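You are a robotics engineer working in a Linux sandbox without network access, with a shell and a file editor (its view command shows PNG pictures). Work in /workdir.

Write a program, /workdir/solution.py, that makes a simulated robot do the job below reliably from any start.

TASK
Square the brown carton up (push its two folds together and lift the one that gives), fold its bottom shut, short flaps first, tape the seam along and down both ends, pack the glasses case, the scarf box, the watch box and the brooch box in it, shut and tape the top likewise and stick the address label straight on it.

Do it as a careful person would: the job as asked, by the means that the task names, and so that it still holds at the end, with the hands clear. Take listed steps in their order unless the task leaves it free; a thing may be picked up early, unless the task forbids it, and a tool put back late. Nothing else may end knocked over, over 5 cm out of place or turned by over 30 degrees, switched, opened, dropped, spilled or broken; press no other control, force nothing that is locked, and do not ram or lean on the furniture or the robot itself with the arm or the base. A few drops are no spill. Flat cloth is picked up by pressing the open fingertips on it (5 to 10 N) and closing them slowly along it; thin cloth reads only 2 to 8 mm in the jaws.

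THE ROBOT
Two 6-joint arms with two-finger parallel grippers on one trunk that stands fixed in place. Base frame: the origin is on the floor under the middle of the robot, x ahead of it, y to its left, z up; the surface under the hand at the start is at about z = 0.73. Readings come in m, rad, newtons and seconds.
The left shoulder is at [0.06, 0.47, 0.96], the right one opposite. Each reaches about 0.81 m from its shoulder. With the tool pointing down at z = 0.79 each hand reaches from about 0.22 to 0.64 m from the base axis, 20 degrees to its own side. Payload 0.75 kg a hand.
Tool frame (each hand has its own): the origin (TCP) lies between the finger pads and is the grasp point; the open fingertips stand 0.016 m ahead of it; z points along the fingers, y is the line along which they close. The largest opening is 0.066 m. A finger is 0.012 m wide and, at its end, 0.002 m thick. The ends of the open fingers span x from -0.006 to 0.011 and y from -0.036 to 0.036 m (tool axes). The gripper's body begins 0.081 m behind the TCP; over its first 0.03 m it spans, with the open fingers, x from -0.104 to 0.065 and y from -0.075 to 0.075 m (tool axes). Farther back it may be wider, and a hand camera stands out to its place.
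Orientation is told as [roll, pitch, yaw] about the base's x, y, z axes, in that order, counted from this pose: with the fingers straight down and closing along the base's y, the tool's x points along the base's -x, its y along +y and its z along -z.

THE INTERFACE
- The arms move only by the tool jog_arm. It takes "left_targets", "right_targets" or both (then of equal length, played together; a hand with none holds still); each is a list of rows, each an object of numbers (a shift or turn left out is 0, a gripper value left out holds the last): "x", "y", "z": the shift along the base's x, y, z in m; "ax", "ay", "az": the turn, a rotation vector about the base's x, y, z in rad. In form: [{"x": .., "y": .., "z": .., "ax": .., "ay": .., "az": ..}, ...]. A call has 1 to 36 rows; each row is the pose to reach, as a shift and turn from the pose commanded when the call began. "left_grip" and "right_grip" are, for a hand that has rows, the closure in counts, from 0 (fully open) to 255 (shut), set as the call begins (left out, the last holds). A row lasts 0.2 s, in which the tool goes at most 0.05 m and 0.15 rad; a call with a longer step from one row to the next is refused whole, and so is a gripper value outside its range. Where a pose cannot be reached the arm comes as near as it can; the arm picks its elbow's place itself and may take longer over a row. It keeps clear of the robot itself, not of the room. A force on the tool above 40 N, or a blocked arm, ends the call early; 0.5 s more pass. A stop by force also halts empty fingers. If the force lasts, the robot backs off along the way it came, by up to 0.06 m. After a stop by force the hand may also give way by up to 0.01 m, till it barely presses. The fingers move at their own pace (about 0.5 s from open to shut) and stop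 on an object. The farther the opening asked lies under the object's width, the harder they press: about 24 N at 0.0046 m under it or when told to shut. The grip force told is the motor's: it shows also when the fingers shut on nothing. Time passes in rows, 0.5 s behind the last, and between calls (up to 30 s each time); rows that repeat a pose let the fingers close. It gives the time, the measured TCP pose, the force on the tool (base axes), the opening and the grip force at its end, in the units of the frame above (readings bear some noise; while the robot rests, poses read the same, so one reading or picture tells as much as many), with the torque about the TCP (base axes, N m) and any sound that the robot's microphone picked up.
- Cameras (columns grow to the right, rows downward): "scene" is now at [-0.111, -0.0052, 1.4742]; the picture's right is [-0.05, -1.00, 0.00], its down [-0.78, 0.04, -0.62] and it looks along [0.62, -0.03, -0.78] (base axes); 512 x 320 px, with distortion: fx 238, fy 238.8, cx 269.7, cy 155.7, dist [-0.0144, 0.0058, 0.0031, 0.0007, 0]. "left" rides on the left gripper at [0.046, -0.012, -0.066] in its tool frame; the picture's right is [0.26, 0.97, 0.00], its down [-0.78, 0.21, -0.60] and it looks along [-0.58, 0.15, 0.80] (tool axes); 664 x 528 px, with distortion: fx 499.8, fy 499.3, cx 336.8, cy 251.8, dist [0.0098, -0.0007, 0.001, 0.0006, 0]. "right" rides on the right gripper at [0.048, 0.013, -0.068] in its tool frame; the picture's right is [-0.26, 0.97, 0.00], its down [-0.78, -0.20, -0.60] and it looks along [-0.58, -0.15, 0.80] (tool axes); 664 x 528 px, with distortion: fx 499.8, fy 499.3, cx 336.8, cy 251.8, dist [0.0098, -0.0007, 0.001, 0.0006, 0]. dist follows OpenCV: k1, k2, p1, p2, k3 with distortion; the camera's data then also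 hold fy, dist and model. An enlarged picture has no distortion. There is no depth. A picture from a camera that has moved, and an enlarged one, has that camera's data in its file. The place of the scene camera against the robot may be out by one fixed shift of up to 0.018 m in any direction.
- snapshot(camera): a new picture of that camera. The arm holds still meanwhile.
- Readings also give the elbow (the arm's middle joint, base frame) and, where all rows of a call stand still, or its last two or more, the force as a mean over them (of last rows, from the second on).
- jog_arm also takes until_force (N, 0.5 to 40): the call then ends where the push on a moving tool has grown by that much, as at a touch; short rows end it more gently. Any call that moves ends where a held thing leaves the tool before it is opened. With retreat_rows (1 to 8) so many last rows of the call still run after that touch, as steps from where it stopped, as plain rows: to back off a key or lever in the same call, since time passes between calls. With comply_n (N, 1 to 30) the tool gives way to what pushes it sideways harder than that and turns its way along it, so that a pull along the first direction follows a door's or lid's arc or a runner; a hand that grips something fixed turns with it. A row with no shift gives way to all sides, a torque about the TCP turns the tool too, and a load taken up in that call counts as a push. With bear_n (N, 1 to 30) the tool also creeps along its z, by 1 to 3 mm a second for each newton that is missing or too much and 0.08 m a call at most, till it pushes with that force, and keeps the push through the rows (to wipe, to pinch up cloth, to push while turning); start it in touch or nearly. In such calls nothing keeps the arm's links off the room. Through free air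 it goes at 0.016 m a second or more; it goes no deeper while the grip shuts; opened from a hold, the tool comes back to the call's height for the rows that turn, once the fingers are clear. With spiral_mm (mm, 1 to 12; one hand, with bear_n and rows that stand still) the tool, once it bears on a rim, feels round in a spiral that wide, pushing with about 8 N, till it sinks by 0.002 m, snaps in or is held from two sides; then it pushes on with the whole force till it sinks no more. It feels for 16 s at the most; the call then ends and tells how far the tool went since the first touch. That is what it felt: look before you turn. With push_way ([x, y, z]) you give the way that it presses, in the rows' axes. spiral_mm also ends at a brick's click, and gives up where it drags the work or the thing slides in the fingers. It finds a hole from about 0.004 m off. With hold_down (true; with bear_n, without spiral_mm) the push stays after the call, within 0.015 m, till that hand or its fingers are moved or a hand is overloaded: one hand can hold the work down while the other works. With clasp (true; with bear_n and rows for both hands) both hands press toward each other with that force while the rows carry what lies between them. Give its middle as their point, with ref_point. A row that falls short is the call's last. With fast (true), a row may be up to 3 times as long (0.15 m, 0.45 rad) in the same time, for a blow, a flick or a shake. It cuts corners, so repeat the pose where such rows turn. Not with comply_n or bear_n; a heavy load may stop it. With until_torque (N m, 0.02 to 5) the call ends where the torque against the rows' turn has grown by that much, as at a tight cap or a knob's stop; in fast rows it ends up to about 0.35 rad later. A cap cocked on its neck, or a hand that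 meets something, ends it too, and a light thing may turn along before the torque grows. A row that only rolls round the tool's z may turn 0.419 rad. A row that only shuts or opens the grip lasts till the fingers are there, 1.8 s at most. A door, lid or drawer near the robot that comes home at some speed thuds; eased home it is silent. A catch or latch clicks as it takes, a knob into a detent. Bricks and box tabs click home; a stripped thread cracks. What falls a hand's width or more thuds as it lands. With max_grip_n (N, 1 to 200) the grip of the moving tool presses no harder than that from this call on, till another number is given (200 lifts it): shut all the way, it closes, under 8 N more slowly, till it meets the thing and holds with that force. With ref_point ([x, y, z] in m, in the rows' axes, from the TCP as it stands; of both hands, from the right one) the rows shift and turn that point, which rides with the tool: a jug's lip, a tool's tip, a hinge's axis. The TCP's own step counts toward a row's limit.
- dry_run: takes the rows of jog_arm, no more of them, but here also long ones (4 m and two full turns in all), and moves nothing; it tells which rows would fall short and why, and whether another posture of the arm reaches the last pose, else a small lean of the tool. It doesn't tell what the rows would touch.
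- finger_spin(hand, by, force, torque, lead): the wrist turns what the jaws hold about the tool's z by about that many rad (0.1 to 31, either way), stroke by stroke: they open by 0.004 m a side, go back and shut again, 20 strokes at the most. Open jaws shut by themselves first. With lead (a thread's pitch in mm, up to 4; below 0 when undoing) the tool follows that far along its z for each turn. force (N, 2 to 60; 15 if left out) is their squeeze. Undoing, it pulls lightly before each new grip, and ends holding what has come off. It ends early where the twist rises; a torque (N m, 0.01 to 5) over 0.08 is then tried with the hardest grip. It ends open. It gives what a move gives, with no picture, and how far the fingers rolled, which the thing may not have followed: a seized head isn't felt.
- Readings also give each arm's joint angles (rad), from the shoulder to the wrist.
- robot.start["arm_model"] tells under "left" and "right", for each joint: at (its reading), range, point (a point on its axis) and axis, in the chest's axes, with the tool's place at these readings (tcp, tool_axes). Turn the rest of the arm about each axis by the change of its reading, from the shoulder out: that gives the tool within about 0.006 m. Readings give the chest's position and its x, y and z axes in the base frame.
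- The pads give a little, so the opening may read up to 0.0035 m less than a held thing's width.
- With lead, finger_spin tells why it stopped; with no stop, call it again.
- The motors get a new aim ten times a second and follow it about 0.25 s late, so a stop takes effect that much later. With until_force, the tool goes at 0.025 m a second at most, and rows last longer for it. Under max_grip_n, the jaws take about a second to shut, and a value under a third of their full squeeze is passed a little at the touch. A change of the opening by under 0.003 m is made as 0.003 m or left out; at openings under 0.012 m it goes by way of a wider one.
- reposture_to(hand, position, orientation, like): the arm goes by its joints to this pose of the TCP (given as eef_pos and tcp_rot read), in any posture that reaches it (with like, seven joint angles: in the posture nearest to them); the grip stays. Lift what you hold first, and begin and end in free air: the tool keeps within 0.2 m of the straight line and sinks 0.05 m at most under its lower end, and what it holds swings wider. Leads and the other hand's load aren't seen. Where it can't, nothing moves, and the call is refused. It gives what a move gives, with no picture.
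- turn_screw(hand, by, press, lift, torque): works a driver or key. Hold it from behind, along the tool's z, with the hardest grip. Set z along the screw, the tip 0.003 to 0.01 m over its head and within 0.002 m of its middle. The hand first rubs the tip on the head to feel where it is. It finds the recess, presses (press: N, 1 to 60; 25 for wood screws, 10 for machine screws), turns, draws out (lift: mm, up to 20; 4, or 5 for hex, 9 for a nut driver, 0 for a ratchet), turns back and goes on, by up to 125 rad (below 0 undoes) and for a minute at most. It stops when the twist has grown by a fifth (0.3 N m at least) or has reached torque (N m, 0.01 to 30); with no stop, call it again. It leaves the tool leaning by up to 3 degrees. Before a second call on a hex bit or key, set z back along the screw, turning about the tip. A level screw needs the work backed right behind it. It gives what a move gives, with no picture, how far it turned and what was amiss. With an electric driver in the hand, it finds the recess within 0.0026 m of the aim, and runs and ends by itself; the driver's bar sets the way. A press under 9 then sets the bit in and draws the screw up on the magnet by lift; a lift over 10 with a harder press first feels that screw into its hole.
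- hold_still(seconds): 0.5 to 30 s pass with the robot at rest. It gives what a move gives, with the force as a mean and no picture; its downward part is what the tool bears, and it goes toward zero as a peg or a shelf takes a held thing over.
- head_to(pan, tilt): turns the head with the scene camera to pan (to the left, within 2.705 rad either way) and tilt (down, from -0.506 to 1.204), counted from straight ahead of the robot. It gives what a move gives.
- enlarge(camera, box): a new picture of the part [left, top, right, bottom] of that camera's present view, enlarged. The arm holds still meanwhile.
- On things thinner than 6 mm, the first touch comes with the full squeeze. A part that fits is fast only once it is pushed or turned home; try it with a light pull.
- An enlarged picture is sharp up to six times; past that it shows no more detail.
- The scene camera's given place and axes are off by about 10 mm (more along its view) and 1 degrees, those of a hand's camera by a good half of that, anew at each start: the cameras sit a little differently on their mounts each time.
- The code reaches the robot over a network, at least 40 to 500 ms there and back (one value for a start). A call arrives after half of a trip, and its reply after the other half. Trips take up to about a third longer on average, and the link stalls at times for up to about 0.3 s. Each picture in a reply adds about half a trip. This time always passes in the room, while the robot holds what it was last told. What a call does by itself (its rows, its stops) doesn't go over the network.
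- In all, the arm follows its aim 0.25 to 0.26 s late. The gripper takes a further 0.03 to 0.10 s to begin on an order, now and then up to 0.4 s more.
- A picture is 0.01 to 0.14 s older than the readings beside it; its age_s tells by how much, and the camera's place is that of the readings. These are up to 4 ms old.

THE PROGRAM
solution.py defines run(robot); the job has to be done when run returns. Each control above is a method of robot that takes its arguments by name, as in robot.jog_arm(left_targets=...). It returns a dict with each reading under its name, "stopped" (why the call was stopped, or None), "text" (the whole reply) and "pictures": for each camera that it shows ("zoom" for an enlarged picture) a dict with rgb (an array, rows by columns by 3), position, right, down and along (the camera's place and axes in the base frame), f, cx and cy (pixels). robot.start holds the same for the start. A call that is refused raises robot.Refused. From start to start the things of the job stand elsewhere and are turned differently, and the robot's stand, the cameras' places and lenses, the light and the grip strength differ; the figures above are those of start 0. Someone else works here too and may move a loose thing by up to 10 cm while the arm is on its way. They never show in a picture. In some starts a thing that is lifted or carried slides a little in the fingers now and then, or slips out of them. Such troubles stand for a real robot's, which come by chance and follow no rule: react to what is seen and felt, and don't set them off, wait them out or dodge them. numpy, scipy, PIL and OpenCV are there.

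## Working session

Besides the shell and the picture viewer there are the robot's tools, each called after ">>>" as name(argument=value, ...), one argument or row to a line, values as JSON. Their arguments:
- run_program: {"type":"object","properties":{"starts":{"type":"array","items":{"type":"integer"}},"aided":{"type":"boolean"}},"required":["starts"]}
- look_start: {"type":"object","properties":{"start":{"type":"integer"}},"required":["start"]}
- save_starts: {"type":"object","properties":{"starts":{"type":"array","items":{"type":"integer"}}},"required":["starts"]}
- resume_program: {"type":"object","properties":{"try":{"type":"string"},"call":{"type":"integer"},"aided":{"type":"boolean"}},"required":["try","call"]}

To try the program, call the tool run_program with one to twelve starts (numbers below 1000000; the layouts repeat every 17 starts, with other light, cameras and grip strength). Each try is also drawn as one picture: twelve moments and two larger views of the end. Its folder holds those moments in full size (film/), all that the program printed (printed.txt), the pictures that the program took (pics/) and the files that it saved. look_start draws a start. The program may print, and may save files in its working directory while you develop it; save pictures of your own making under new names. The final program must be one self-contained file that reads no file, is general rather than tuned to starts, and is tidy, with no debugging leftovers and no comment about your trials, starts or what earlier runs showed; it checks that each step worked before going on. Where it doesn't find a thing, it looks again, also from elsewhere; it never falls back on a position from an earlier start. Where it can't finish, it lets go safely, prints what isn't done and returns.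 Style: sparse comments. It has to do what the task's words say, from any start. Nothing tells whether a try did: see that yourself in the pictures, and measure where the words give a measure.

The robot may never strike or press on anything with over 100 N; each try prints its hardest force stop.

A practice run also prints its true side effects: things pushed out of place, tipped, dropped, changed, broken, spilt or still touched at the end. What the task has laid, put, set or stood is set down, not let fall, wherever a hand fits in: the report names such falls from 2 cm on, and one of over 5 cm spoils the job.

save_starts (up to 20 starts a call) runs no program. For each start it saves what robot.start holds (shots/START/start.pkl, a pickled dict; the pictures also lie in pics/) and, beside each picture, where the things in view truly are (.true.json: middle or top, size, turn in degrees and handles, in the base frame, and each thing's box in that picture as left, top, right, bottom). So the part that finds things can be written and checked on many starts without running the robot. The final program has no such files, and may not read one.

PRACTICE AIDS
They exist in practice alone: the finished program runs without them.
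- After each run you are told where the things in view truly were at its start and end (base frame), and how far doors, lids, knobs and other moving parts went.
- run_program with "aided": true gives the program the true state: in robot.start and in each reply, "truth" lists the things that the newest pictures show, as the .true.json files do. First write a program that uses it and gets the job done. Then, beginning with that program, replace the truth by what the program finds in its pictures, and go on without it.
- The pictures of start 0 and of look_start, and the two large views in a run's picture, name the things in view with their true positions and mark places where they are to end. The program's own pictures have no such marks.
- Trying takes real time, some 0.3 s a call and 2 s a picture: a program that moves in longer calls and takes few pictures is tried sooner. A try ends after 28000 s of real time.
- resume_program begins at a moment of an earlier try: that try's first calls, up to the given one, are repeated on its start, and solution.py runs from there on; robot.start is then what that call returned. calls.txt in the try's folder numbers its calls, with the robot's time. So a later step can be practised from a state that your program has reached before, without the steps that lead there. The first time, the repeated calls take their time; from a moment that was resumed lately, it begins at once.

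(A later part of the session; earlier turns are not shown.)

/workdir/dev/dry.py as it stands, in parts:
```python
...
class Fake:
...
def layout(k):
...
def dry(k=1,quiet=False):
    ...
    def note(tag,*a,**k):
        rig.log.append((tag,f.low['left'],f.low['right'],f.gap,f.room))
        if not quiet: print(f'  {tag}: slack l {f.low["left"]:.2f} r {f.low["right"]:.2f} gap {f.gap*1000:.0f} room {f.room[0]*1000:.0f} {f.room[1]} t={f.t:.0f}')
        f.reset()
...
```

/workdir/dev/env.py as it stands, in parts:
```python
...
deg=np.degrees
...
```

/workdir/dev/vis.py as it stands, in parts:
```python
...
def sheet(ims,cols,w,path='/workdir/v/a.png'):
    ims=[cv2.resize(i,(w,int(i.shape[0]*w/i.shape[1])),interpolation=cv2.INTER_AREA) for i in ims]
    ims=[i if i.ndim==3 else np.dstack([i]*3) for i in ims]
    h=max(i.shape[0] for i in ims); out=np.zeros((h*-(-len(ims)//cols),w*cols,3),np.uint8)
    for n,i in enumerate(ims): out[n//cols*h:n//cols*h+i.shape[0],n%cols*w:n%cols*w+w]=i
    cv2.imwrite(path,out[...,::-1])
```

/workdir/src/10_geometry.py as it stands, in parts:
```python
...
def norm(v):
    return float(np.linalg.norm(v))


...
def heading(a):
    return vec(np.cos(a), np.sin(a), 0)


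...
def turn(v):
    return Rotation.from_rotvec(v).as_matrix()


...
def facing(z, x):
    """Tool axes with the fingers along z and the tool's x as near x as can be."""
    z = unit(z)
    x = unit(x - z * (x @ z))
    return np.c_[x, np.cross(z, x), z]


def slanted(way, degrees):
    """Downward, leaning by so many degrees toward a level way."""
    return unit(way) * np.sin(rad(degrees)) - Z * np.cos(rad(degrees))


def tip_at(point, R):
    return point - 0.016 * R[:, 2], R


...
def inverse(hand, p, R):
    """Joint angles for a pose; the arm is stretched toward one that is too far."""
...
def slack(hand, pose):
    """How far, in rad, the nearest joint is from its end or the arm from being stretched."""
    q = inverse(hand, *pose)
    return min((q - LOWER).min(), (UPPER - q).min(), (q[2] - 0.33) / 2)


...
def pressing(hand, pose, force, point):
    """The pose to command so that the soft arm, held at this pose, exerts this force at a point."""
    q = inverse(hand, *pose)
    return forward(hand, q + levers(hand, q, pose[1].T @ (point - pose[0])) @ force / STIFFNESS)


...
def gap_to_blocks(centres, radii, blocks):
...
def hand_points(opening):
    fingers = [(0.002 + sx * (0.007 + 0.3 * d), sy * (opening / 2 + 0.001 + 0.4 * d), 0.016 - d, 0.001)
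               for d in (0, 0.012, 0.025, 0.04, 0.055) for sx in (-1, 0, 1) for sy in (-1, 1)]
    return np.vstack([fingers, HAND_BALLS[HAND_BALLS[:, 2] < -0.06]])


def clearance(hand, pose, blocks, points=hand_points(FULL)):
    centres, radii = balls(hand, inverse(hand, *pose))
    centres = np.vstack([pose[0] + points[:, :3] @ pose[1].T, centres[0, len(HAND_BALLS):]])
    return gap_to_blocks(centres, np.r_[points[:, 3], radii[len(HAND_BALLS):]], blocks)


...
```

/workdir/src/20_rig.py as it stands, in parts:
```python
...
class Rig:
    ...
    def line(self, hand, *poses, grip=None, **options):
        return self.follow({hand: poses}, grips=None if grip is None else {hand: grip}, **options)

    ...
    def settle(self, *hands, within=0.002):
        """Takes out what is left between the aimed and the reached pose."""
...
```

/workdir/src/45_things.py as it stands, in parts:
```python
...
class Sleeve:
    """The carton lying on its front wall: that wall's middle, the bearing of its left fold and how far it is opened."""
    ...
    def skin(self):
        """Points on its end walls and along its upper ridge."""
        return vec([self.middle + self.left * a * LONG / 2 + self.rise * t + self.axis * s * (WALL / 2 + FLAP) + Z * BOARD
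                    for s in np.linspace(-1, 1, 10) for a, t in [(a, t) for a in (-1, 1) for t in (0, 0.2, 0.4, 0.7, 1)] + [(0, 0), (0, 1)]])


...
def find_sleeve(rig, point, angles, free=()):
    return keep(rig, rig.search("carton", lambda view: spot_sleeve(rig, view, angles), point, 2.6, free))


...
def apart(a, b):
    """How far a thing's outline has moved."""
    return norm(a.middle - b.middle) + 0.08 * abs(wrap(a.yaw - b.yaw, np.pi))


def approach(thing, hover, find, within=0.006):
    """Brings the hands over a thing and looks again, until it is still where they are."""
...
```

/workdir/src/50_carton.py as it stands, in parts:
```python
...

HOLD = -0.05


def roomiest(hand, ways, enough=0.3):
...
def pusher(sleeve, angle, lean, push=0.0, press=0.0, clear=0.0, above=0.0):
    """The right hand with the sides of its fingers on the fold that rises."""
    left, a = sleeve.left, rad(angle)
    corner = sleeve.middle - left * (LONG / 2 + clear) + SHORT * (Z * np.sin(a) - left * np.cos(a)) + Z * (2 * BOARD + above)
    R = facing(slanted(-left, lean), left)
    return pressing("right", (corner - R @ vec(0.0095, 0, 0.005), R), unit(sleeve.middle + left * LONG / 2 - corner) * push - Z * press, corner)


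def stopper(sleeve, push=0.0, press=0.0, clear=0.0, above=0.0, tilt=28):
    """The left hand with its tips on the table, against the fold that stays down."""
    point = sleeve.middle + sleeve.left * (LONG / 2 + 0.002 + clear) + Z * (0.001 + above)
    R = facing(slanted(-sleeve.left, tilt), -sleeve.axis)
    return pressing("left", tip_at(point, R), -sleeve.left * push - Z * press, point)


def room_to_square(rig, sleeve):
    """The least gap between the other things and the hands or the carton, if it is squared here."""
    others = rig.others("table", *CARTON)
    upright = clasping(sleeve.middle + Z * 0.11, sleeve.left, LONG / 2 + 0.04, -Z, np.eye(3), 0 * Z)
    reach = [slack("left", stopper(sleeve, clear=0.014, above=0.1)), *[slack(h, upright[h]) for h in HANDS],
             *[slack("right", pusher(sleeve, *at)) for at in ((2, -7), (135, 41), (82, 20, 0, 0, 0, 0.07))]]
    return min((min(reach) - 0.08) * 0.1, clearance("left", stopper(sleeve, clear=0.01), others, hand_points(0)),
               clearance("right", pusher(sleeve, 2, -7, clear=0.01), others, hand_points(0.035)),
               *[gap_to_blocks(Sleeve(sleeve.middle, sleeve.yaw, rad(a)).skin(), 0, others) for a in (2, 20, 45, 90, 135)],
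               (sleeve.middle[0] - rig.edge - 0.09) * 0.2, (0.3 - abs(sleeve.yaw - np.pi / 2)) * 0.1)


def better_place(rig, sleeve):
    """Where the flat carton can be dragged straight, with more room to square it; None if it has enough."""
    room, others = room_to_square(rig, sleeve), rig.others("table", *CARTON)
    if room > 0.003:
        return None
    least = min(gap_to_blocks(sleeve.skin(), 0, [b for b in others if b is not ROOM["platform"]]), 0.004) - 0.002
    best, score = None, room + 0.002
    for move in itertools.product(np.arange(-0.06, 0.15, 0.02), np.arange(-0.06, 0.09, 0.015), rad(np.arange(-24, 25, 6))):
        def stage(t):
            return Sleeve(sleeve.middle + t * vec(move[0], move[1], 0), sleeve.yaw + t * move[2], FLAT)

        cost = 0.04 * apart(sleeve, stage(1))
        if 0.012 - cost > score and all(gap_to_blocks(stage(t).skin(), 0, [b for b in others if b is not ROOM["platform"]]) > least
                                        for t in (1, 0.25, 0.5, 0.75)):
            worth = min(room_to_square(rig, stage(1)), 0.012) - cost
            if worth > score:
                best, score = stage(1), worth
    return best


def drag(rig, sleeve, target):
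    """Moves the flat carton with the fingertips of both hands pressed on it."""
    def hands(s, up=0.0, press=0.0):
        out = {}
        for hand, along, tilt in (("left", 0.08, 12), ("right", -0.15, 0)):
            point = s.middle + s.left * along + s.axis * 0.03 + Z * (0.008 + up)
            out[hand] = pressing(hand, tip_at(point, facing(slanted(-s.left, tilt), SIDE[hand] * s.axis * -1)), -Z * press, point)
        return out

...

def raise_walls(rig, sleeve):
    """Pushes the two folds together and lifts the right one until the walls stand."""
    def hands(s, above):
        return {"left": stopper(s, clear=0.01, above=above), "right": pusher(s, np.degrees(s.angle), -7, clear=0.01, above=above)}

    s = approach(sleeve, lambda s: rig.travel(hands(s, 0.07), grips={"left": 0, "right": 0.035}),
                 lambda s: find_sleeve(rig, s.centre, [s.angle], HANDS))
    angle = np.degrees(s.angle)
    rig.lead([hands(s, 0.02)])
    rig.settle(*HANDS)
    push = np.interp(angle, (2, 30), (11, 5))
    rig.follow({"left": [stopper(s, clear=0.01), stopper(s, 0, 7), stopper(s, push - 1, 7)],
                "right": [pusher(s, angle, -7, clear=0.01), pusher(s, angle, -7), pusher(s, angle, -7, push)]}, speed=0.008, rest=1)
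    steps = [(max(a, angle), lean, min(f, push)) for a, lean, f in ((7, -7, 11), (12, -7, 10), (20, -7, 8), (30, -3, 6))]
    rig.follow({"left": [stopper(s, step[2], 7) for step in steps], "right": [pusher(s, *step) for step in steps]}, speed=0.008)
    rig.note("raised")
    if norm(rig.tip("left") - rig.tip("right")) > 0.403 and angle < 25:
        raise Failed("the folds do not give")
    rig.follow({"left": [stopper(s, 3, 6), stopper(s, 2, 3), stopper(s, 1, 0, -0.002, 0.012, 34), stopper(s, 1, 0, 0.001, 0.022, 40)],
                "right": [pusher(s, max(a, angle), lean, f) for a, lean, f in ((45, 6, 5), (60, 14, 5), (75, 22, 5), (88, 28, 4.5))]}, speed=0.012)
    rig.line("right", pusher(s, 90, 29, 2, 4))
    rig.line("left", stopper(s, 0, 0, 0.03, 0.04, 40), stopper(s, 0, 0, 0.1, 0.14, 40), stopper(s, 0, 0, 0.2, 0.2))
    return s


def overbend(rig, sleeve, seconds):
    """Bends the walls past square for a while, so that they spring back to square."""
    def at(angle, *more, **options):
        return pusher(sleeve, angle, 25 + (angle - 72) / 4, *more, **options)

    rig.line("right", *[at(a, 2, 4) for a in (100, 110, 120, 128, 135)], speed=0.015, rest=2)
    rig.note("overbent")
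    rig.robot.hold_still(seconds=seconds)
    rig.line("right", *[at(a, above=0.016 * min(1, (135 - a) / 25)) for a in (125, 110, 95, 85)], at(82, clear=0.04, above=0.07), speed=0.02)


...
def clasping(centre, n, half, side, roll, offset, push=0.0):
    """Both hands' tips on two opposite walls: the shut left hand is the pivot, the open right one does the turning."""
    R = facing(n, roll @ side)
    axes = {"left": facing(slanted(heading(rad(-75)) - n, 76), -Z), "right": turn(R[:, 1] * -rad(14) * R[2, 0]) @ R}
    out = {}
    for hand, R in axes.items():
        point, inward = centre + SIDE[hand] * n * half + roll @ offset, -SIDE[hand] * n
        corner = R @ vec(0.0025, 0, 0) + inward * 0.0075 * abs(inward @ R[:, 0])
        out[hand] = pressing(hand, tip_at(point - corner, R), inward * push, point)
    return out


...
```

```bash
cd /workdir && for f in solution.py dev/env.py dev/dry.py dev/t10.py dev/t6.py dev/vis.py dev/last.sh dev/step.py; do echo "#### $f"; cat $f; done; ls; ls runs | tail -20
```

```text
#### solution.py
import sys
sys.path.insert(0,'/workdir/dev')
def run(robot):
    import step, env
    try: step.run(robot)
    except env.Failed as e: print('FAILED',e)
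#### dev/env.py
"""dev harness: loads src/*.py into this namespace and adds state saving and truth"""
import glob,os,pickle,time,sys
for _f in sorted(glob.glob('/workdir/src/*.py')): exec(compile(open(_f).read(),_f,'exec'))
np.set_printoptions(precision=3,suppress=True,linewidth=170)
deg=np.degrees
class Spy:
    def __init__(s,robot):
        s._r=robot; s.start=robot.start; s.Refused=robot.Refused; s.n=0; s.truth={}; s.fresh={}; s.last=robot.start; s.log=[]; s._take(robot.start)
    def _take(s,r):
        if 'left_eef_pos' in r: s.last=r
        for t in r.get('truth') or []: s.truth[t['name']]=t
        if r.get('truth') and r.get('pictures'): s.fresh={t['name']:t for t in r['truth']}
    def __getattr__(s,k):
        f=getattr(s._r,k)
        def g(**kw):
            s.n+=1
            try: r=f(**kw)
            except s.Refused as e: print(f'   [{s.n}] REFUSED {k}',str(e)[:200]); raise
            s._take(r)
            extra=[l for l in r['text'].split('\n') if l and not l.startswith(('time','left_','right_','chest','head','left joints','right joints','stops so far','hardest'))]
            if extra and k not in('snapshot','enlarge','head_to'): print(f'   [{s.n}]>>',' | '.join(extra).replace('the force on the tool changed by as much as was asked; the commanded pose now lies on the row\'s line, as far along as the tool got','touch')[:200])
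            return r
        return g
def _key(r): return vec(r['time'],*r['left_eef_pos'],*r['right_eef_pos'])
def mark(rig,name):
    spy=rig.robot; rig.now=spy.hold_still(seconds=0.5)
    d={k:v for k,v in rig.__dict__.items() if k!='robot'}
    pickle.dump((d,spy.n,spy.truth),open('/workdir/state/%s.pkl'%'_'.join(map(str,_key(rig.now))),'wb')); print(f'MARK {name} call {spy.n} t={rig.now["time"]}')
def begin(robot,cls=None):
    spy=Spy(robot); cls=cls or Rig
    if robot.start['time']==0: return cls(spy)
    me=_key(robot.start); c=[]
    for f in glob.glob('/workdir/state/*.pkl'):
        d=abs(vec([float(x) for x in os.path.basename(f)[:-4].split('_')])-me)
        if d[1:].max()<0.006 and d[0]<30: c.append((round(d[1:].max()*1000+d[0],1),-os.path.getmtime(f),f))
    d,spy.n,t=pickle.load(open(min(c)[2],'rb')); spy.truth={**t,**spy.truth}; print('resumed, mismatch',min(c)[0])
    rig=cls.__new__(cls); rig.__dict__.update(d); rig.robot=spy; rig.now=robot.start
    if 'drift' not in d:
        rig.drift={h:np.zeros(6) for h in HANDS}; rig.trim={h:np.zeros(6) for h in HANDS}; rig.weight={h:(0.,np.zeros(3)) for h in HANDS}
    return rig
def say(rig,tag='',hs=HANDS):
    for h in hs:
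        p,R=rig.pose(h)
        print(f"[{rig.robot.n}] {tag} {h[0]} p={p} e={((p-rig.aim[h][0])*1000).round()} er={deg(rotvec(R@rig.aim[h][1].T)).round()} F={vec(rig.now[h+'_force']).round()} w={rig.width(h)}".replace(". "," ").replace(".]","]").replace("  "," "))
def cframe(rig):
    """carton centre and axes (to left wall, to back wall, to top) from the newest truth"""
    T={k.replace('brown carton','').strip():v for k,v in rig.robot.fresh.items() if k.startswith('brown carton')}
    M={'':(0,-.0867,0),'back wall':(0,.0867,0),'left wall':(.1218,0,0),'right wall':(-.1218,0,0)}
    a=[];w=[]
    for k,v in M.items():
        if k in T: a.append(v); w.append(T[k]['centre'])
    for s,m in (('front',(0,-.0867,.051)),('back',(0,.0867,.051)),('left',(.1218,0,.047)),('right',(-.1218,0,.047))):
        for e,g in (('top',1),('bottom',-1)):
            k=f'{s} {e} flap'
            if k in T: a.append((m[0],m[1],m[2]*g)); w.append(T[k]['pivot'])
    if len(a)<3: return np.zeros(3),np.eye(3)
    a=vec(a);w=vec(w); R=Rotation.align_vectors(w-w.mean(0),a-a.mean(0))[0].as_matrix()
    return w.mean(0)-R@a.mean(0),R
def cshow(rig,tag=''):
    c,R=cframe(rig); o=[]; F=rig.robot.fresh
    for n in ('left wall','left bottom','right bottom','front bottom','back bottom','left top','right top','front top','back top'):
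        t=F.get('brown carton '+n+('' if 'wall' in n else ' flap'))
        if n=='left wall' and not t: t=F.get('brown carton right wall')
        o.append('%.0f'%t['now'] if t else '?')
    print(f'{tag}:',f'c={c} long={R[:,0].round(2)} up={R[:,2].round(2)}' if o[0]=='?' or abs(float(o[0])-90)<15 else '',f'wall {o[0]} B',*o[1:5],'T',*o[5:]); return c,R
def _note(rig,tag,times=2.2):
    rig.zoom(vec(0.42,-0.17,0.87),times); cshow(rig,tag)
    if getattr(rig,'verbose',1): say(rig,'')
Rig.note=_note
def now(rig,n):
    t=rig.robot.fresh.get('brown carton '+n) or rig.robot.truth.get('brown carton '+n); return t['now']
def true_gun(rig):
    g=rig.robot.truth['red tape gun']; a=rad(g['yaw']); return vec(g['handles'][0])+rz(a)@vec(0.233,-0.034,0),a
FL=rz(np.pi)
def true_hold(rig):
    g=rig.robot.fresh['red tape gun']; p,M=rig.pose('right'); M=M@FL; c=vec(g['centre']); hd=vec(g['handles'][0])
    d=unit(M.T@(c-hd)); a0=np.arctan2(0.017,0.0934)
    G=ry(np.arctan2(d[2],-d[0]))@DOWN@rz(np.arcsin(d[1])-a0)
    return FL@(M.T@(hd-p)+G@vec(0.233,-0.034,0)),FL@G
def gshow(rig,box,tag=''):
    if 'red tape gun' not in rig.robot.fresh: print('  gun unseen'); return
    o,G=true_hold(rig); p,R=rig.pose('right'); B=np.c_[box.along,box.across,Z]; r=B.T@(p+R@o-box.at(0,0)); W=B.T@R@G
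    print(f'   gun {tag} roller {(r*1000).round()} pitch {deg(np.arctan2(-W[2,0],W[0,0])):.0f} w {W[:,2].round(2)} inhand {(o*1000).round()} {deg(rotvec(FL@G@DOWN)).round(1)}')

def old_find_box(rig,box): return true_box(rig).near_yaw(box.yaw)

def find_items(rig,names):
    rig.zoom(vec(.42,.12,.75),2.5); T=rig.robot.truth
    return {n:Item(n,T[n]['centre'],rad(T[n]['yaw'])) for n in names}
def true_feeder(rig):
    l=rig.robot.truth['address label']; a=rad(l['yaw']); f=vec(l['centre'])+heading(a+np.pi/2)*0.026
    return [block(f,a,.06,.059,.805),block(l['centre'],a,.038,.057,.806)]
def ishow(rig):
    for n in SIZES:
        t=rig.robot.fresh.get(n)
        if t: print('   ',n[:5],t['centre'],t['yaw'],t['tilt'],end=';')
    print()
def measure_hold(rig):
    rig.zoom(rig.pose('right')[0]-Z*0.08,2.2); hold_gun(rig,*true_hold(rig))
def old_find_gun(rig):
    rig.zoom(vec(.45,-.55,.76),3); return true_gun(rig)
BIAS=0.006
def lshow(rig,tag,cam='left'):
    p,R=rig.pose(cam); rig.zoom(p+R[:,2]*0.05,5); l=rig.robot.fresh.get('address label')
    print(tag,'tip',p+R[:,2]*.016,'w',rig.width('left'),l and (l['centre'],l['yaw'],l['tilt'],l['foot_top_z']))
#### dev/dry.py
"""offline kinematic stand-in for the robot: checks reach, routes and clearance"""
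import sys; sys.path.insert(0,'/workdir/dev')
from vis import *
import env
class Fake:
    class Refused(Exception): pass
    def __init__(s,k=1):
        s.start=pickle.load(open(f'/workdir/shots/{k}/start.pkl','rb')); s.r=dict(s.start); s.t=0; s.n=0; s.reset(); s.fresh=s.truth={}
        s.cmd={h:(vec(s.r[h+'_eef_pos']),Rotation.from_euler('xyz',s.r[h+'_tcp_rot']).as_matrix()@DOWN) for h in HANDS}
        for h in HANDS: s.put(h,s.cmd[h])
    def reset(s): s.low={h:9 for h in HANDS}; s.gap=9; s.room=(9,'')
    def put(s,h,pose):
        s.cmd[h]=pose; q=inverse(h,*pose); s.r[h+'_eef_pos']=pose[0]; s.r[h+'_tcp_rot']=Rotation.from_matrix(pose[1]@DOWN).as_euler('xyz'); s.r[h+'_joint angles']=np.insert(q,2,0)
    def reply(s): s.n+=1; return dict(s.r,stopped=None,text='',time=s.t)
    def jog_arm(s,**o):
        base=dict(s.cmd); n=max(len(o.get(h+'_targets',[])) for h in HANDS)
        for i in range(n):
            for h in HANDS:
                if h+'_targets' in o:
                    r=o[h+'_targets'][i]; s.put(h,(base[h][0]+vec(r['x'],r['y'],r['z']),turn(vec(r['ax'],r['ay'],r['az']))@base[h][1])); s.low[h]=min(s.low[h],slack(h,s.cmd[h]))
            B=[balls(h,inverse(h,*s.cmd[h]),s.rig.load[h]) for h in HANDS]
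            s.gap=min(s.gap,gap_between(*B)[0]); N=[k for k in s.rig.blocks if k not in s.skip]
            for h,b in zip(HANDS,B):
                if gap_to_blocks(*b,[s.rig.blocks[k] for k in N])[0]<s.room[0]: s.room=min((gap_to_blocks(*b,[s.rig.blocks[k]])[0],h[0]+':'+k) for k in N)
        s.t+=0.2*n+0.8; return s.reply()
    def hold_still(s,seconds): s.t+=seconds; return s.reply()
    def reposture_to(s,**o): return s.reply()
    skip=('table',)+CARTON
def layout(k):
    f=f'/workdir/data/lay{k}.pkl'
    if not os.path.exists(f):
        from t6 import mkrig
        d=data(k); r=mkrig(d); Zm=d['zooms']; T=d['truth']
        th={n:spot_item(r,Zm['label' if n[0]=='a' else 'items'],n) or Item(n,T[n]['centre'],rad(T[n]['yaw'])) for n in SIZES}; th['sleeve']=spot_sleeve(r,Zm['carton'],[FLAT]); th['gun']=spot_gun(r,Zm['gun'])
        B={}; [B.update(t.blocks()) for t in th.values()]; fb=B['feeder']
        B.update(spot_clutter(r,Zm['all'],[p for t in th.values() for p in t.parts()]+[slab(fb,fb[2],.125,.125,TABLE,fb[5])]))
        pickle.dump((th,B,r.edge),open(f,'wb'))
    return pickle.load(open(f,'rb'))
def dry(k=1,quiet=False):
    f=Fake(k); rig=Rig(f); f.rig=rig; rig.things,B,rig.edge=layout(k); rig.log=[]
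    def note(tag,*a,**k):
        rig.log.append((tag,f.low['left'],f.low['right'],f.gap,f.room))
        if not quiet: print(f'  {tag}: slack l {f.low["left"]:.2f} r {f.low["right"]:.2f} gap {f.gap*1000:.0f} room {f.room[0]*1000:.0f} {f.room[1]} t={f.t:.0f}')
        f.reset()
    rig.note=note; rig.settle=lambda *a,**k:None; env.find_box=lambda rig,box,*a,**k:keep(rig,box)
    rig.allowance=lambda h,q:0; rig.park(*HANDS); rig.blocks=dict(ROOM,**B); f.reset()
    return rig
def worst(rig):
    L=rig.log; rig.log=[]
    return ' | '.join(f'{n} {min(L,key=lambda l:l[i])[i]:.2f}@{min(L,key=lambda l:l[i])[0]}' for n,i in (('L',1),('R',2)))+f' | gap {min(l[3] for l in L)*1000:.0f} | room {min(l[4] for l in L)[0]*1000:.0f} {min(l[4] for l in L)[1]}@{min(L,key=lambda l:l[4])[0]}'
#### dev/t10.py
from dry import *
for k in range(16):
    rig=dry(k,True); s=rig.things['sleeve']; t=time.time(); b=better_place(rig,s)
    print(k,s.middle[:2],round(deg(s.yaw)),'room',round(room_to_square(rig,s)*1000),b and (b.middle[:2],round(deg(b.yaw)),round(room_to_square(rig,b)*1000)),f'{time.time()-t:.1f}s')
#### dev/t6.py
from vis import *
class R: pass
def mkrig(d):
    r=R(); r.table_tint={c:table_tint([v for v in d['views'] if v.name==c]) for c in ('scene','left','right')}; r.edge=table_edge(r,d['zooms']['carton']); return r
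def tube(x):
    m,left,a=vec(x[0],x[1],TABLE),heading(x[2]),x[3] if len(x)>3 else rad(2)
    low=[m+left*s*LONG/2 for s in (-1,1)]; up=SHORT*(Z*np.sin(a)-left*np.cos(a))+Z*2*BOARD*.7
    return [prism(low+[p+up for p in low],*[np.cross(Z,left)*s*(WALL/2+FLAP) for s in (-1,1)])]
if __name__=='__main__':
  for k in range(16):
    d=data(k); r=mkrig(d); T=d['truth']; v=d['zooms']['carton']; t=time.time()
    e=evidence(r,v,['carton'],['table','white']); p=patches(v,e,.735,.02)[0]
    x=fit([(v,e,tube)],(p[0],p[1]+.085,np.pi/2),(.02,.02,.25))
    c=T['brown carton']; o=f"{k:2d} edge {r.edge:.3f} flat {((x[:2]-c['centre'][:2])*1000).round(1)} {deg(x[2])-180-c['yaw']:.1f} {vec(likeness(v,e,tube(x))).round(2)}"
    v=d['zooms']['items']
    for n,(l,w,h) in SIZES.items():
        e=evidence(r,v,[n]); sh=lambda x:[slab(x,x[2],l,w,TABLE,TABLE+h)]; C=[]
        for p in patches(v,e,TABLE+h*.7,l*w*.3):
            a=max(np.arange(0,np.pi,np.pi/16),key=lambda a:(e*outline(v,sh((p[0],p[1],a)))).sum() if 0 else (e*outline(v,sh(vec(p[0],p[1],a)))).sum())
            x=fit([(v,e,sh)],(p[0],p[1],a),(.005,.005,.15),14); C.append((likeness(v,e,sh(x))[0],x))
        C.sort(key=lambda c:-c[0]); x=C[0][1]
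        o+=f" | {((x[:2]-T[n]['centre'][:2])*1000).round(1)} {deg(wrap(x[2]-rad(T[n]['yaw']),np.pi/(1+(l==w)))):.0f} {vec([c[0] for c in C]).round(2)}"
    print(o.replace('  ',' '),f'{time.time()-t:.1f}s')
#### dev/vis.py
import sys; sys.path.insert(0,'/workdir/dev')
from env import *
import env
def data(k): return pickle.load(open(f'/workdir/data/{k}.pkl','rb'))
def sheet(ims,cols,w,path='/workdir/v/a.png'):
    ims=[cv2.resize(i,(w,int(i.shape[0]*w/i.shape[1])),interpolation=cv2.INTER_AREA) for i in ims]
    ims=[i if i.ndim==3 else np.dstack([i]*3) for i in ims]
    h=max(i.shape[0] for i in ims); out=np.zeros((h*-(-len(ims)//cols),w*cols,3),np.uint8)
    for n,i in enumerate(ims): out[n//cols*h:n//cols*h+i.shape[0],n%cols*w:n%cols*w+w]=i
    cv2.imwrite(path,out[...,::-1])
#### dev/last.sh
#!/bin/bash
# last.sh N cols width [pattern] : montage of the last N pictures of the newest run
r=$(ls -d /workdir/runs/* | tail -1)
python3 /workdir/dev/mont.py - $2 $3 $(ls $r/pics | grep "${4:-zoom}.*png" | sort -n | tail -$1 | sed 's|^|pics/|')
#### dev/step.py
from env import *
def run(robot):
    rig=begin(robot); rig.verbose=0
    t=time.time()
    views=survey(rig); t1=time.time()
    n=calibrate(rig,views); print('tracks',n,'t',round(time.time()-t1),{h:deg(rig.offset[h]).round(1) for h in HANDS},rig.askew['scene'])
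    z={k:rig.zoom(vec(*p),m) for k,(p,m) in dict(carton=((.43,-.2,.74),2.5),items=((.42,.15,.74),3.3),gun=((.45,-.55,.76),4),label=((.6,.12,.8),5)).items()}
    z['all']=rig.look('scene')
    mark(rig,'surveyed')
    d={k:v for k,v in rig.__dict__.items() if k!='robot'}
    k=[k for k in range(17) if np.allclose(pickle.load(open(f'/workdir/shots/{k}/start.pkl','rb'))['left_eef_pos'],robot.start['left_eef_pos'],atol=.002)]
    pickle.dump(dict(rig=d,views=views,zooms=z,truth=rig.robot.truth),open(f'/workdir/data/{k[0] if k else time.time()}.pkl','wb'))
data
dev
pics
runs
shots
solution.py
src
start0
state
v
062_start1
063_start1
064_start1
065_start1
066_start0
066_start2
066_start3
066_start7
067_start1
067_start10
067_start11
067_start12
067_start13
067_start14
067_start15
067_start4
067_start5
067_start6
067_start8
067_start9
```

```bash
cd /workdir && cat > dev/t10.py <<'EOF'
from dry import *
def terms(rig,sleeve):
    others = rig.others("table", *CARTON)
    upright = clasping(sleeve.middle + Z * 0.11, sleeve.left, LONG / 2 + 0.04, -Z, np.eye(3), 0 * Z)
    reach = [slack("left", stopper(sleeve, clear=0.01, above=0.07)), *[slack(h, upright[h]) for h in HANDS],
             *[slack("right", pusher(sleeve, *at)) for at in ((2, -7), (135, 41), (82, 20, 0, 0, 0, 0.07))]]
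    return vec(reach).round(2), (1000*vec(clearance("left", stopper(sleeve, clear=0.01), others, hand_points(0)),
               clearance("right", pusher(sleeve, 2, -7, clear=0.01), others, hand_points(0.035)),
               *[gap_to_blocks(Sleeve(sleeve.middle, sleeve.yaw, rad(a)).skin(), 0, others) for a in (2, 20, 45, 90, 135)])).round(), round(sleeve.middle[0]-rig.edge,3)
for k in range(16):
    rig=dry(k,True); s=rig.things['sleeve']
    print(k,s.middle[:2],round(deg(s.yaw)),*terms(rig,s))
EOF
python3 dev/t10.py 2>&1 | tail -20 || true; cd dev && python3 t10.py
```

```text
0 [ 0.35  -0.173] 101 [ 0.39 -0.01  0.22  0.46  0.43  0.72] [ 7. 13.  4. 14. 24. 24.  4.] 0.118
1 [ 0.434 -0.142] 89 [0.39 0.34 0.27 0.46 0.14 0.55] [ 2. 17. 55. 55. 55. 55. 13.] 0.19
2 [ 0.448 -0.082] 97 [ 0.52  0.22  0.44  0.58 -0.07  0.38] [17. -2. 23. 32. 32. 32.  9.] 0.14
3 [ 0.481 -0.144] 89 [ 0.24  0.38  0.39  0.57 -0.07  0.44] [ 2. 17. 45. 45. 45. 45. 12.] 0.191
4 [ 0.376 -0.094] 85 [0.57 0.22 0.04 0.26 0.01 0.47] [-9. 51. 16. 16. 16. 16. -4.] 0.13
5 [ 0.491 -0.143] 90 [ 0.22  0.37  0.44  0.58 -0.07  0.41] [ 2. 20. 48. 48. 48. 48. 12.] 0.193
6 [ 0.493 -0.14 ] 91 [ 0.23  0.37  0.44  0.57 -0.07  0.39] [ 2. 17. 44. 44. 44. 44. 12.] 0.189
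7 [ 0.305 -0.181] 104 [ 0.31 -0.12  0.14  0.4   0.37  0.78] [ 25. -19. -25. -25. -25. -25. -37.] 0.041
8 [ 0.484 -0.143] 90 [ 0.24  0.38  0.41  0.58 -0.07  0.43] [ 2. 18. 32. 32. 32. 32.  9.] 0.19
9 [ 0.415 -0.103] 117 [ 0.25 -0.09  0.23  0.39  0.29  0.43] [ 3. -6. 26. 36. 53. 53. 16.] 0.173
10 [ 0.471 -0.124] 92 [ 0.36  0.4   0.4   0.58 -0.07  0.43] [ 10. -18.  14.  14.  15.  19.  16.] 0.251
11 [ 0.484 -0.155] 88 [ 0.17  0.35  0.38  0.56 -0.07  0.45] [15. 18. 59. 69. 77. 77. 13.] 0.194
12 [ 0.532 -0.184] 88 [-0.1   0.19  0.38  0.51 -0.07  0.35] [-19.  20.  16.  16.  16.  16.   1.] 0.28
13 [ 0.482 -0.192] 104 [0.25 0.29 0.24 0.4  0.31 0.44] [  5. -21.  -0.   2.  12.  32.   8.] 0.182
14 [ 0.442 -0.091] 88 [ 0.48  0.33  0.28  0.46 -0.07  0.45] [-1. 32. 19. 30. 31. 31.  9.] 0.2
15 [ 0.483 -0.148] 89 [ 0.22  0.37  0.4   0.57 -0.07  0.44] [ 2. 19. 32. 32. 32. 32. 10.] 0.191
0 [ 0.35  -0.173] 101 [ 0.39 -0.01  0.22  0.46  0.43  0.72] [ 7. 13.  4. 14. 24. 24.  4.] 0.118
1 [ 0.434 -0.142] 89 [0.39 0.34 0.27 0.46 0.14 0.55] [ 2. 17. 55. 55. 55. 55. 13.] 0.19
2 [ 0.448 -0.082] 97 [ 0.52  0.22  0.44  0.58 -0.07  0.38] [17. -2. 23. 32. 32. 32.  9.] 0.14
3 [ 0.481 -0.144] 89 [ 0.24  0.38  0.39  0.57 -0.07  0.44] [ 2. 17. 45. 45. 45. 45. 12.] 0.191
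4 [ 0.376 -0.094] 85 [0.57 0.22 0.04 0.26 0.01 0.47] [-9. 51. 16. 16. 16. 16. -4.] 0.13
5 [ 0.491 -0.143] 90 [ 0.22  0.37  0.44  0.58 -0.07  0.41] [ 2. 20. 48. 48. 48. 48. 12.] 0.193
6 [ 0.493 -0.14 ] 91 [ 0.23  0.37  0.44  0.57 -0.07  0.39] [ 2. 17. 44. 44. 44. 44. 12.] 0.189
7 [ 0.305 -0.181] 104 [ 0.31 -0.12  0.14  0.4   0.37  0.78] [ 25. -19. -25. -25. -25. -25. -37.] 0.041
8 [ 0.484 -0.143] 90 [ 0.24  0.38  0.41  0.58 -0.07  0.43] [ 2. 18. 32. 32. 32. 32.  9.] 0.19
9 [ 0.415 -0.103] 117 [ 0.25 -0.09  0.23  0.39  0.29  0.43] [ 3. -6. 26. 36. 53. 53. 16.] 0.173
10 [ 0.471 -0.124] 92 [ 0.36  0.4   0.4   0.58 -0.07  0.43] [ 10. -18.  14.  14.  15.  19.  16.] 0.251
11 [ 0.484 -0.155] 88 [ 0.17  0.35  0.38  0.56 -0.07  0.45] [15. 18. 59. 69. 77. 77. 13.] 0.194
12 [ 0.532 -0.184] 88 [-0.1   0.19  0.38  0.51 -0.07  0.35] [-19.  20.  16.  16.  16.  16.   1.] 0.28
13 [ 0.482 -0.192] 104 [0.25 0.29 0.24 0.4  0.31 0.44] [  5. -21.  -0.   2.  12.  32.   8.] 0.182
14 [ 0.442 -0.091] 88 [ 0.48  0.33  0.28  0.46 -0.07  0.45] [-1. 32. 19. 30. 31. 31.  9.] 0.2
15 [ 0.483 -0.148] 89 [ 0.22  0.37  0.4   0.57 -0.07  0.44] [ 2. 19. 32. 32. 32. 32. 10.] 0.191
```

```bash
cd /workdir/dev && cat > t11.py <<'EOF'
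from dry import *
for x,y,yaw in ((.35,-.173,101),(.415,-.103,117),(.42,-.16,105),(.42,-.16,112),(.42,-.16,90),(.42,-.16,80),(.376,-.094,85),(.45,-.15,104)):
    s=Sleeve((x,y),rad(yaw),SQUARE)
    u = clasping(s.middle + Z * 0.11, s.left, LONG / 2 + 0.04, -Z, np.eye(3), 0 * Z)
    print(x,y,yaw,inverse('left',*u['left']).round(2),inverse('right',*u['right']).round(2))
EOF
python3 t11.py; cat > t12.py <<'EOF'
from dry import *
ims=[]
for k in range(16):
    th,B,edge=layout(k); im=np.full((330,520,3),255,np.uint8)
    P=lambda p:(int((0.5-p[1])*400),int((0.9-p[0])*400))
    cv2.line(im,P((edge,.5)),P((edge,-.8)),(0,0,0),1)
    for n,b in B.items():
        c=[b[:2]+(heading(b[2])*a*b[3]+heading(b[2]+np.pi/2)*e*b[4])[:2] for a,e in((1,1),(1,-1),(-1,-1),(-1,1))]
        col={'g':(0,160,160),'s':(200,180,0),'w':(0,0,160),'b':(255,100,200),'c':(150,100,50) if n=='carton' else (120,120,120)}.get(n[0],(220,0,0))
        cv2.polylines(im,[np.int32([P(p) for p in c])],True,col,2)
    cv2.drawMarker(im,P((.42,-.17)),(0,160,0)); cv2.putText(im,str(k),(5,25),0,.9,(0,0,0),2); ims.append(im[40:300])
sheet(ims,4,400)
EOF
python3 t12.py
```

```text
0.35 -0.173 101 [ 0.92  0.63  2.07  2.63  0.94 -2.93] [-0.18  0.66  2.01  1.13  1.52 -2.7 ]
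0.415 -0.103 117 [ 0.85  0.58  2.23  2.73  1.02 -3.01] [ 0.07  0.99  1.22  1.13  1.73 -2.3 ]
0.42 -0.16 105 [ 0.8   0.67  1.96  2.49  0.9  -2.84] [-0.11  0.82  1.6   1.14  1.62 -2.48]
0.42 -0.16 112 [ 0.88  0.65  2.02  2.68  0.89 -2.93] [-0.07  0.92  1.37  1.08  1.73 -2.39]
0.42 -0.16 90 [ 0.67  0.75  1.77  2.13  0.93 -2.61] [-0.17  0.65  2.02  1.31  1.43 -2.67]
0.42 -0.16 80 [ 0.6   0.83  1.59  1.91  0.96 -2.44] [-0.18  0.57  2.27  1.49  1.34 -2.83]
0.376 -0.094 85 [ 0.56  0.66  2.01  2.06  1.07 -2.71] [ 0.02  0.55  2.33  1.61  1.31 -2.88]
0.45 -0.15 104 [ 0.72  0.7   1.89  2.36  0.9  -2.75] [-0.08  0.88  1.48  1.17  1.62 -2.4 ]
```

View /workdir/v/a.png

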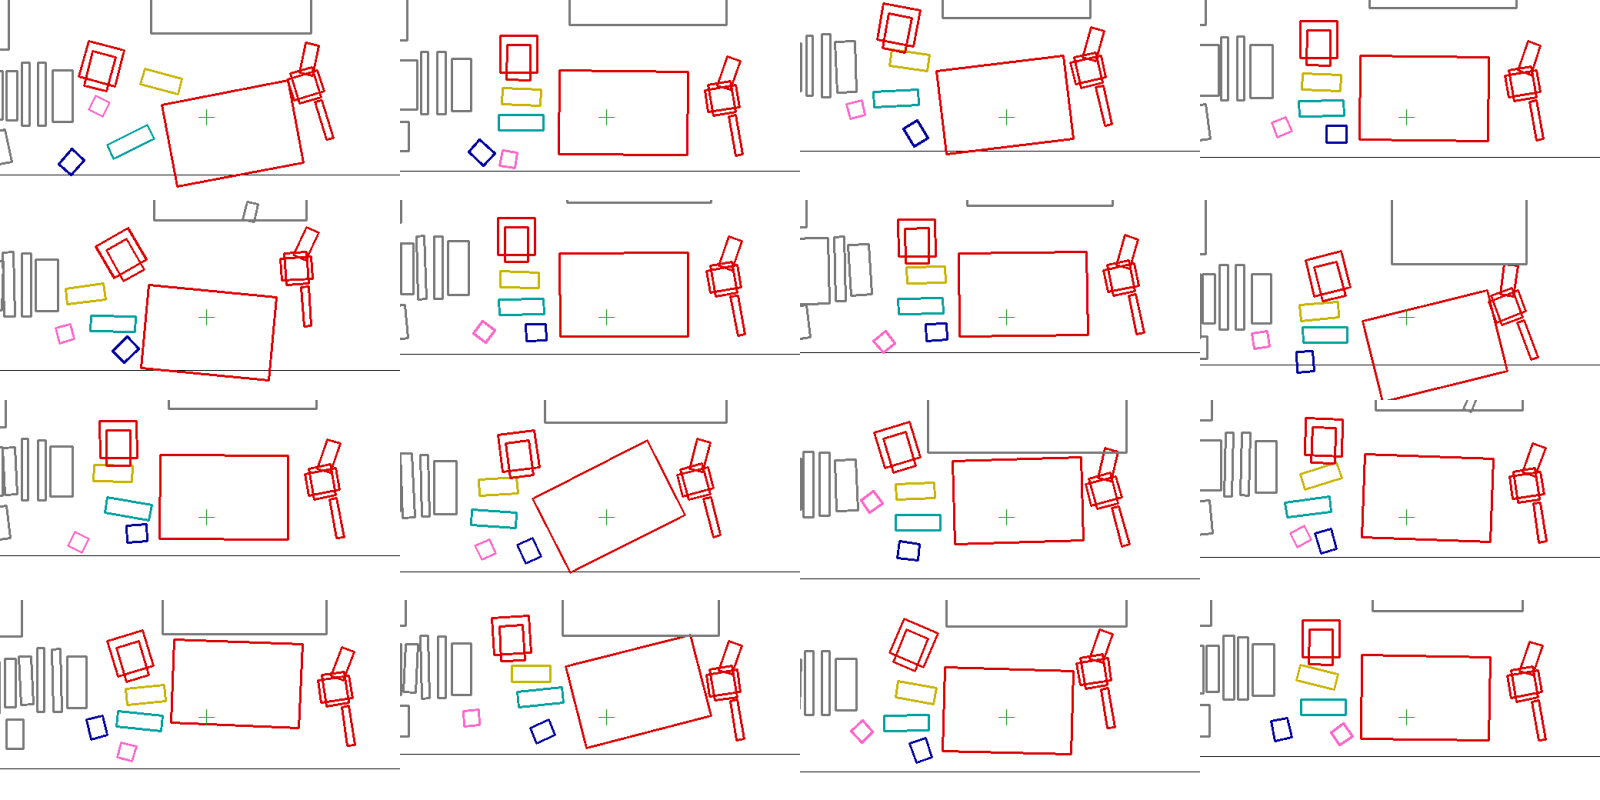

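```bash
cd /workdir && python3 - <<'EOF'
import re
s=open('src/50_carton.py').read()
a=s.index('def room_to_square'); b=s.index('def raise_walls')
s=s[:a]+'''def room_to_square(rig, sleeve):
    """The least gap between the other things and the hands or the carton, if it is squared here."""
    others = rig.others("table", *CARTON)
    upright = clasping(sleeve.middle + Z * 0.11, sleeve.left, LONG / 2 + 0.04, -Z, np.eye(3), 0 * Z)
    reach = [slack("left", stopper(sleeve, clear=0.01, above=0.07)), *[slack(h, upright[h]) for h in HANDS],
             *[slack("right", pusher(sleeve, *at)) for at in ((2, -7), (135, 41), (82, 20, 0, 0, 0, 0.07))]]
    return min((min(reach) - 0.06) * 0.1, clearance("left", stopper(sleeve, clear=0.01), others, hand_points(0)),
               clearance("right", pusher(sleeve, 2, -7, clear=0.01), others, hand_points(0.035)),
               *[gap_to_blocks(Sleeve(sleeve.middle, sleeve.yaw, rad(a)).skin(), 0, others) for a in (2, 20, 45, 90, 135)],
               (sleeve.middle[0] - rig.edge - 0.085) * 0.2)


def better_place(rig, sleeve):
    """Where the flat carton can be dragged straight, with more room to square it; None if it has enough."""
    room, others = room_to_square(rig, sleeve), rig.others("table", "platform", *CARTON)
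    if room > 0.001:
        return None
    least = min(gap_to_blocks(sleeve.skin(), 0, others), 0.002) - 0.002
    best, score = None, room + 0.002
    for move in itertools.product(np.arange(-0.14, 0.15, 0.01), np.arange(-0.1, 0.11, 0.01), [0]):
        cost = 0.04 * norm(move)
        if 0.012 - cost > score and gap_to_blocks(np.vstack([sleeve.skin() + vec(move) * t for t in (0.25, 0.5, 0.75, 1)]), 0, others) > least:
            place = Sleeve(sleeve.middle + move, sleeve.yaw, FLAT)
            worth = min(room_to_square(rig, place), 0.012) - cost
            if worth > score:
                best, score = place, worth
    return best


def drag(rig, sleeve, target):
    """Moves the flat carton with the right hand's fingertips pressed on its middle."""
    def hand(s, up=0.0, press=0.0):
        point = s.middle - s.left * 0.09 + Z * (0.008 + up)
        return pressing("right", tip_at(point, facing(-Z, -s.axis)), -Z * press, point)

    seen = approach(sleeve, lambda s: rig.go("right", hand(s, 0.05), grip=FULL), lambda s: find_sleeve(rig, s.centre, [FLAT], HANDS))
    if apart(seen, sleeve) < 0.01:
        rig.line("right", hand(sleeve, 0.012), speed=0.02)
        rig.settle("right")
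        rig.line("right", hand(sleeve), hand(sleeve, 0, 6), hand(target, 0, 6), speed=0.007, rest=3)
        rig.note("dragged")
        rig.line("right", hand(target), hand(target, 0.06), speed=0.015)


'''+s[b:]
s=s.replace('facing(slanted(heading(rad(-75)) - n, 76), -Z)','facing(slanted(heading(rad(-75)) - n, 76), LEFTROLL * X - Z)')
s=s.replace('HOLD = -0.05\n','HOLD = -0.05\nLEFTROLL = 0.35\n')
open('src/50_carton.py','w').write(s)
EOF
cd dev && python3 t11.py && cat > t10.py <<'EOF'
from dry import *
for k in range(16):
    rig=dry(k,True); s=rig.things['sleeve']; t=time.time(); o=''
    for i in range(3):
        o+=f'{s.middle[:2]} {round(room_to_square(rig,s)*1000)} -> '
        s=better_place(rig,s)
        if not s: break
    print(k,o,f'{time.time()-t:.1f}s')
EOF
python3 t10.py
```

```text
0.35 -0.173 101 [0.93 0.63 2.08 2.63 0.94 3.01] [-0.18  0.66  2.01  1.13  1.52 -2.7 ]
0.415 -0.103 117 [0.85 0.58 2.23 2.73 1.02 2.94] [ 0.07  0.99  1.22  1.13  1.73 -2.3 ]
0.42 -0.16 105 [0.8  0.67 1.96 2.5  0.9  3.1 ] [-0.11  0.82  1.6   1.14  1.62 -2.48]
0.42 -0.16 112 [0.88 0.65 2.02 2.68 0.89 3.01] [-0.07  0.92  1.37  1.08  1.73 -2.39]
0.42 -0.16 90 [ 0.67  0.75  1.77  2.13  0.93 -2.96] [-0.17  0.65  2.02  1.31  1.43 -2.67]
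0.42 -0.16 80 [ 0.6   0.83  1.59  1.92  0.96 -2.79] [-0.18  0.57  2.27  1.49  1.34 -2.83]
0.376 -0.094 85 [ 0.56  0.66  2.01  2.06  1.07 -3.06] [ 0.02  0.55  2.33  1.61  1.31 -2.88]
0.45 -0.15 104 [ 0.72  0.7   1.89  2.37  0.9  -3.1 ] [-0.08  0.88  1.48  1.17  1.62 -2.4 ]
0 [ 0.35  -0.173] -15 -> [ 0.34  -0.123] -11 ->  6.9s
1 [ 0.434 -0.142] -7 -> [ 0.454 -0.152] 0 ->  9.7s
2 [ 0.448 -0.082] -19 -> [ 0.478 -0.072] -13 ->  7.5s
3 [ 0.481 -0.144] -13 -> [ 0.461 -0.164] 1 ->  9.5s
4 [ 0.376 -0.094] -19 -> [ 0.416 -0.154] -3 ->  7.9s
5 [ 0.491 -0.143] -13 -> [ 0.461 -0.163] 2 ->  4.9s
6 [ 0.493 -0.14 ] -13 -> [ 0.463 -0.16 ] 2 ->  4.5s
7 [ 0.305 -0.181] -37 -> [ 0.345 -0.121] -9 ->  6.6s
8 [ 0.484 -0.143] -13 -> [ 0.464 -0.163] 2 ->  4.4s
9 [ 0.415 -0.103] -8 -> [ 0.395 -0.093] -5 ->  7.4s
10 [ 0.471 -0.124] -18 -> [ 0.471 -0.114] -13 ->  6.0s
11 [ 0.484 -0.155] -13 -> [ 0.454 -0.165] 4 ->  5.1s
12 [ 0.532 -0.184] -19 -> [ 0.432 -0.214] 5 ->  3.2s
13 [ 0.482 -0.192] -21 -> [ 0.482 -0.182] -13 ->  5.8s
14 [ 0.442 -0.091] -13 ->  3.7s
15 [ 0.483 -0.148] -13 -> [ 0.463 -0.168] 3 ->  4.6s
```

```bash
cd /workdir && python3 - <<'EOF'
s=open('src/50_carton.py').read()
s=s.replace('LEFTROLL = 0.35\n','').replace('LEFTROLL * X - Z','-Z - 0.35 * X')
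s=s.replace('''    R = facing(slanted(-left, lean), left)
''','''    R = facing(slanted(-left, lean), left)
    R = R @ turn(vec(0.95, 0, 0.31) * rad(np.interp(angle, (90, 135), (0, 28))))
''')
s=s.replace('''    rig.line("right", *[at(a, 2, 4) for a in (100, 110, 120, 128, 135)], speed=0.015, rest=2)''','''    rig.line("right", *[at(a, 2, 4) for a in (100, 110, 120, 128, 135)], speed=0.015, rest=2, grip=0.012)''')
open('src/50_carton.py','w').write(s)
EOF
cd dev && python3 -c "
from dry import *
s=Sleeve((.45,-.14),np.pi/2,FLAT); print(pusher(s,135,41))" && python3 t11.py | head -3 && python3 t10.py
```

```text
(array([ 0.417, -0.175,  0.864]), array([[ 0.146,  0.883, -0.446],
       [ 0.724, -0.402, -0.561],
       [-0.675, -0.241, -0.698]]))
0.35 -0.173 101 [ 0.92  0.63  2.07  2.62  0.94 -2.59] [-0.18  0.66  2.01  1.13  1.52 -2.7 ]
0.415 -0.103 117 [ 0.84  0.58  2.23  2.73  1.02 -2.69] [ 0.07  0.99  1.22  1.13  1.73 -2.3 ]
0.42 -0.16 105 [ 0.8   0.68  1.96  2.49  0.9  -2.51] [-0.11  0.82  1.6   1.14  1.62 -2.48]
0 [ 0.35  -0.173] 4 ->  0.0s
1 [ 0.434 -0.142] -29 -> [ 0.374 -0.192] 7 ->  4.4s
2 [ 0.448 -0.082] -28 -> [ 0.348 -0.132] -9 ->  7.7s
3 [ 0.481 -0.144] -28 -> [ 0.391 -0.194] 3 ->  4.5s
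4 [ 0.376 -0.094] -30 -> [ 0.376 -0.174] 0 ->  7.6s
5 [ 0.491 -0.143] -28 -> [ 0.401 -0.203] 3 ->  4.9s
6 [ 0.493 -0.14 ] -27 -> [ 0.403 -0.2  ] 2 ->  4.8s
7 [ 0.305 -0.181] -37 -> [ 0.355 -0.131] -5 ->  6.3s
8 [ 0.484 -0.143] -28 -> [ 0.394 -0.203] 3 ->  4.1s
9 [ 0.415 -0.103] -20 -> [ 0.375 -0.123] -8 ->  6.9s
10 [ 0.471 -0.124] -28 -> [ 0.341 -0.144] 1 ->  6.4s
11 [ 0.484 -0.155] -28 -> [ 0.394 -0.205] 4 ->  4.9s
12 [ 0.532 -0.184] -26 -> [ 0.392 -0.224] 10 ->  3.0s
13 [ 0.482 -0.192] -21 -> [ 0.372 -0.192] -4 ->  6.4s
14 [ 0.442 -0.091] -30 -> [ 0.352 -0.171] -1 ->  6.9s
15 [ 0.483 -0.148] -28 -> [ 0.393 -0.198] 3 ->  4.4s
```

```bash
cd /workdir && sed -i 's/rad(np.interp(angle, (90, 135), (0, 28)))/rad(np.interp(angle, (90, 135), (0, -28)))/' src/50_carton.py && cd dev && python3 t10.py
```

```text
0 [ 0.35  -0.173] 4 ->  0.0s
1 [ 0.434 -0.142] 2 ->  0.0s
2 [ 0.448 -0.082] -2 -> [ 0.428 -0.102] 6 ->  3.4s
3 [ 0.481 -0.144] 2 ->  0.0s
4 [ 0.376 -0.094] -9 -> [ 0.406 -0.134] 6 ->  3.6s
5 [ 0.491 -0.143] 2 ->  0.0s
6 [ 0.493 -0.14 ] 2 ->  0.0s
7 [ 0.305 -0.181] -37 -> [ 0.355 -0.131] -5 ->  6.1s
8 [ 0.484 -0.143] 2 ->  0.0s
9 [ 0.415 -0.103] -6 -> [ 0.445 -0.093] 1 ->  3.4s
10 [ 0.471 -0.124] -18 -> [ 0.391 -0.144] 3 ->  2.9s
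11 [ 0.484 -0.155] 11 ->  0.0s
12 [ 0.532 -0.184] -19 -> [ 0.402 -0.224] 13 ->  2.8s
13 [ 0.482 -0.192] -21 -> [ 0.442 -0.182] -6 ->  5.6s
14 [ 0.442 -0.091] -1 -> [ 0.392 -0.111] 8 ->  3.3s
15 [ 0.483 -0.148] 2 ->  0.0s
```

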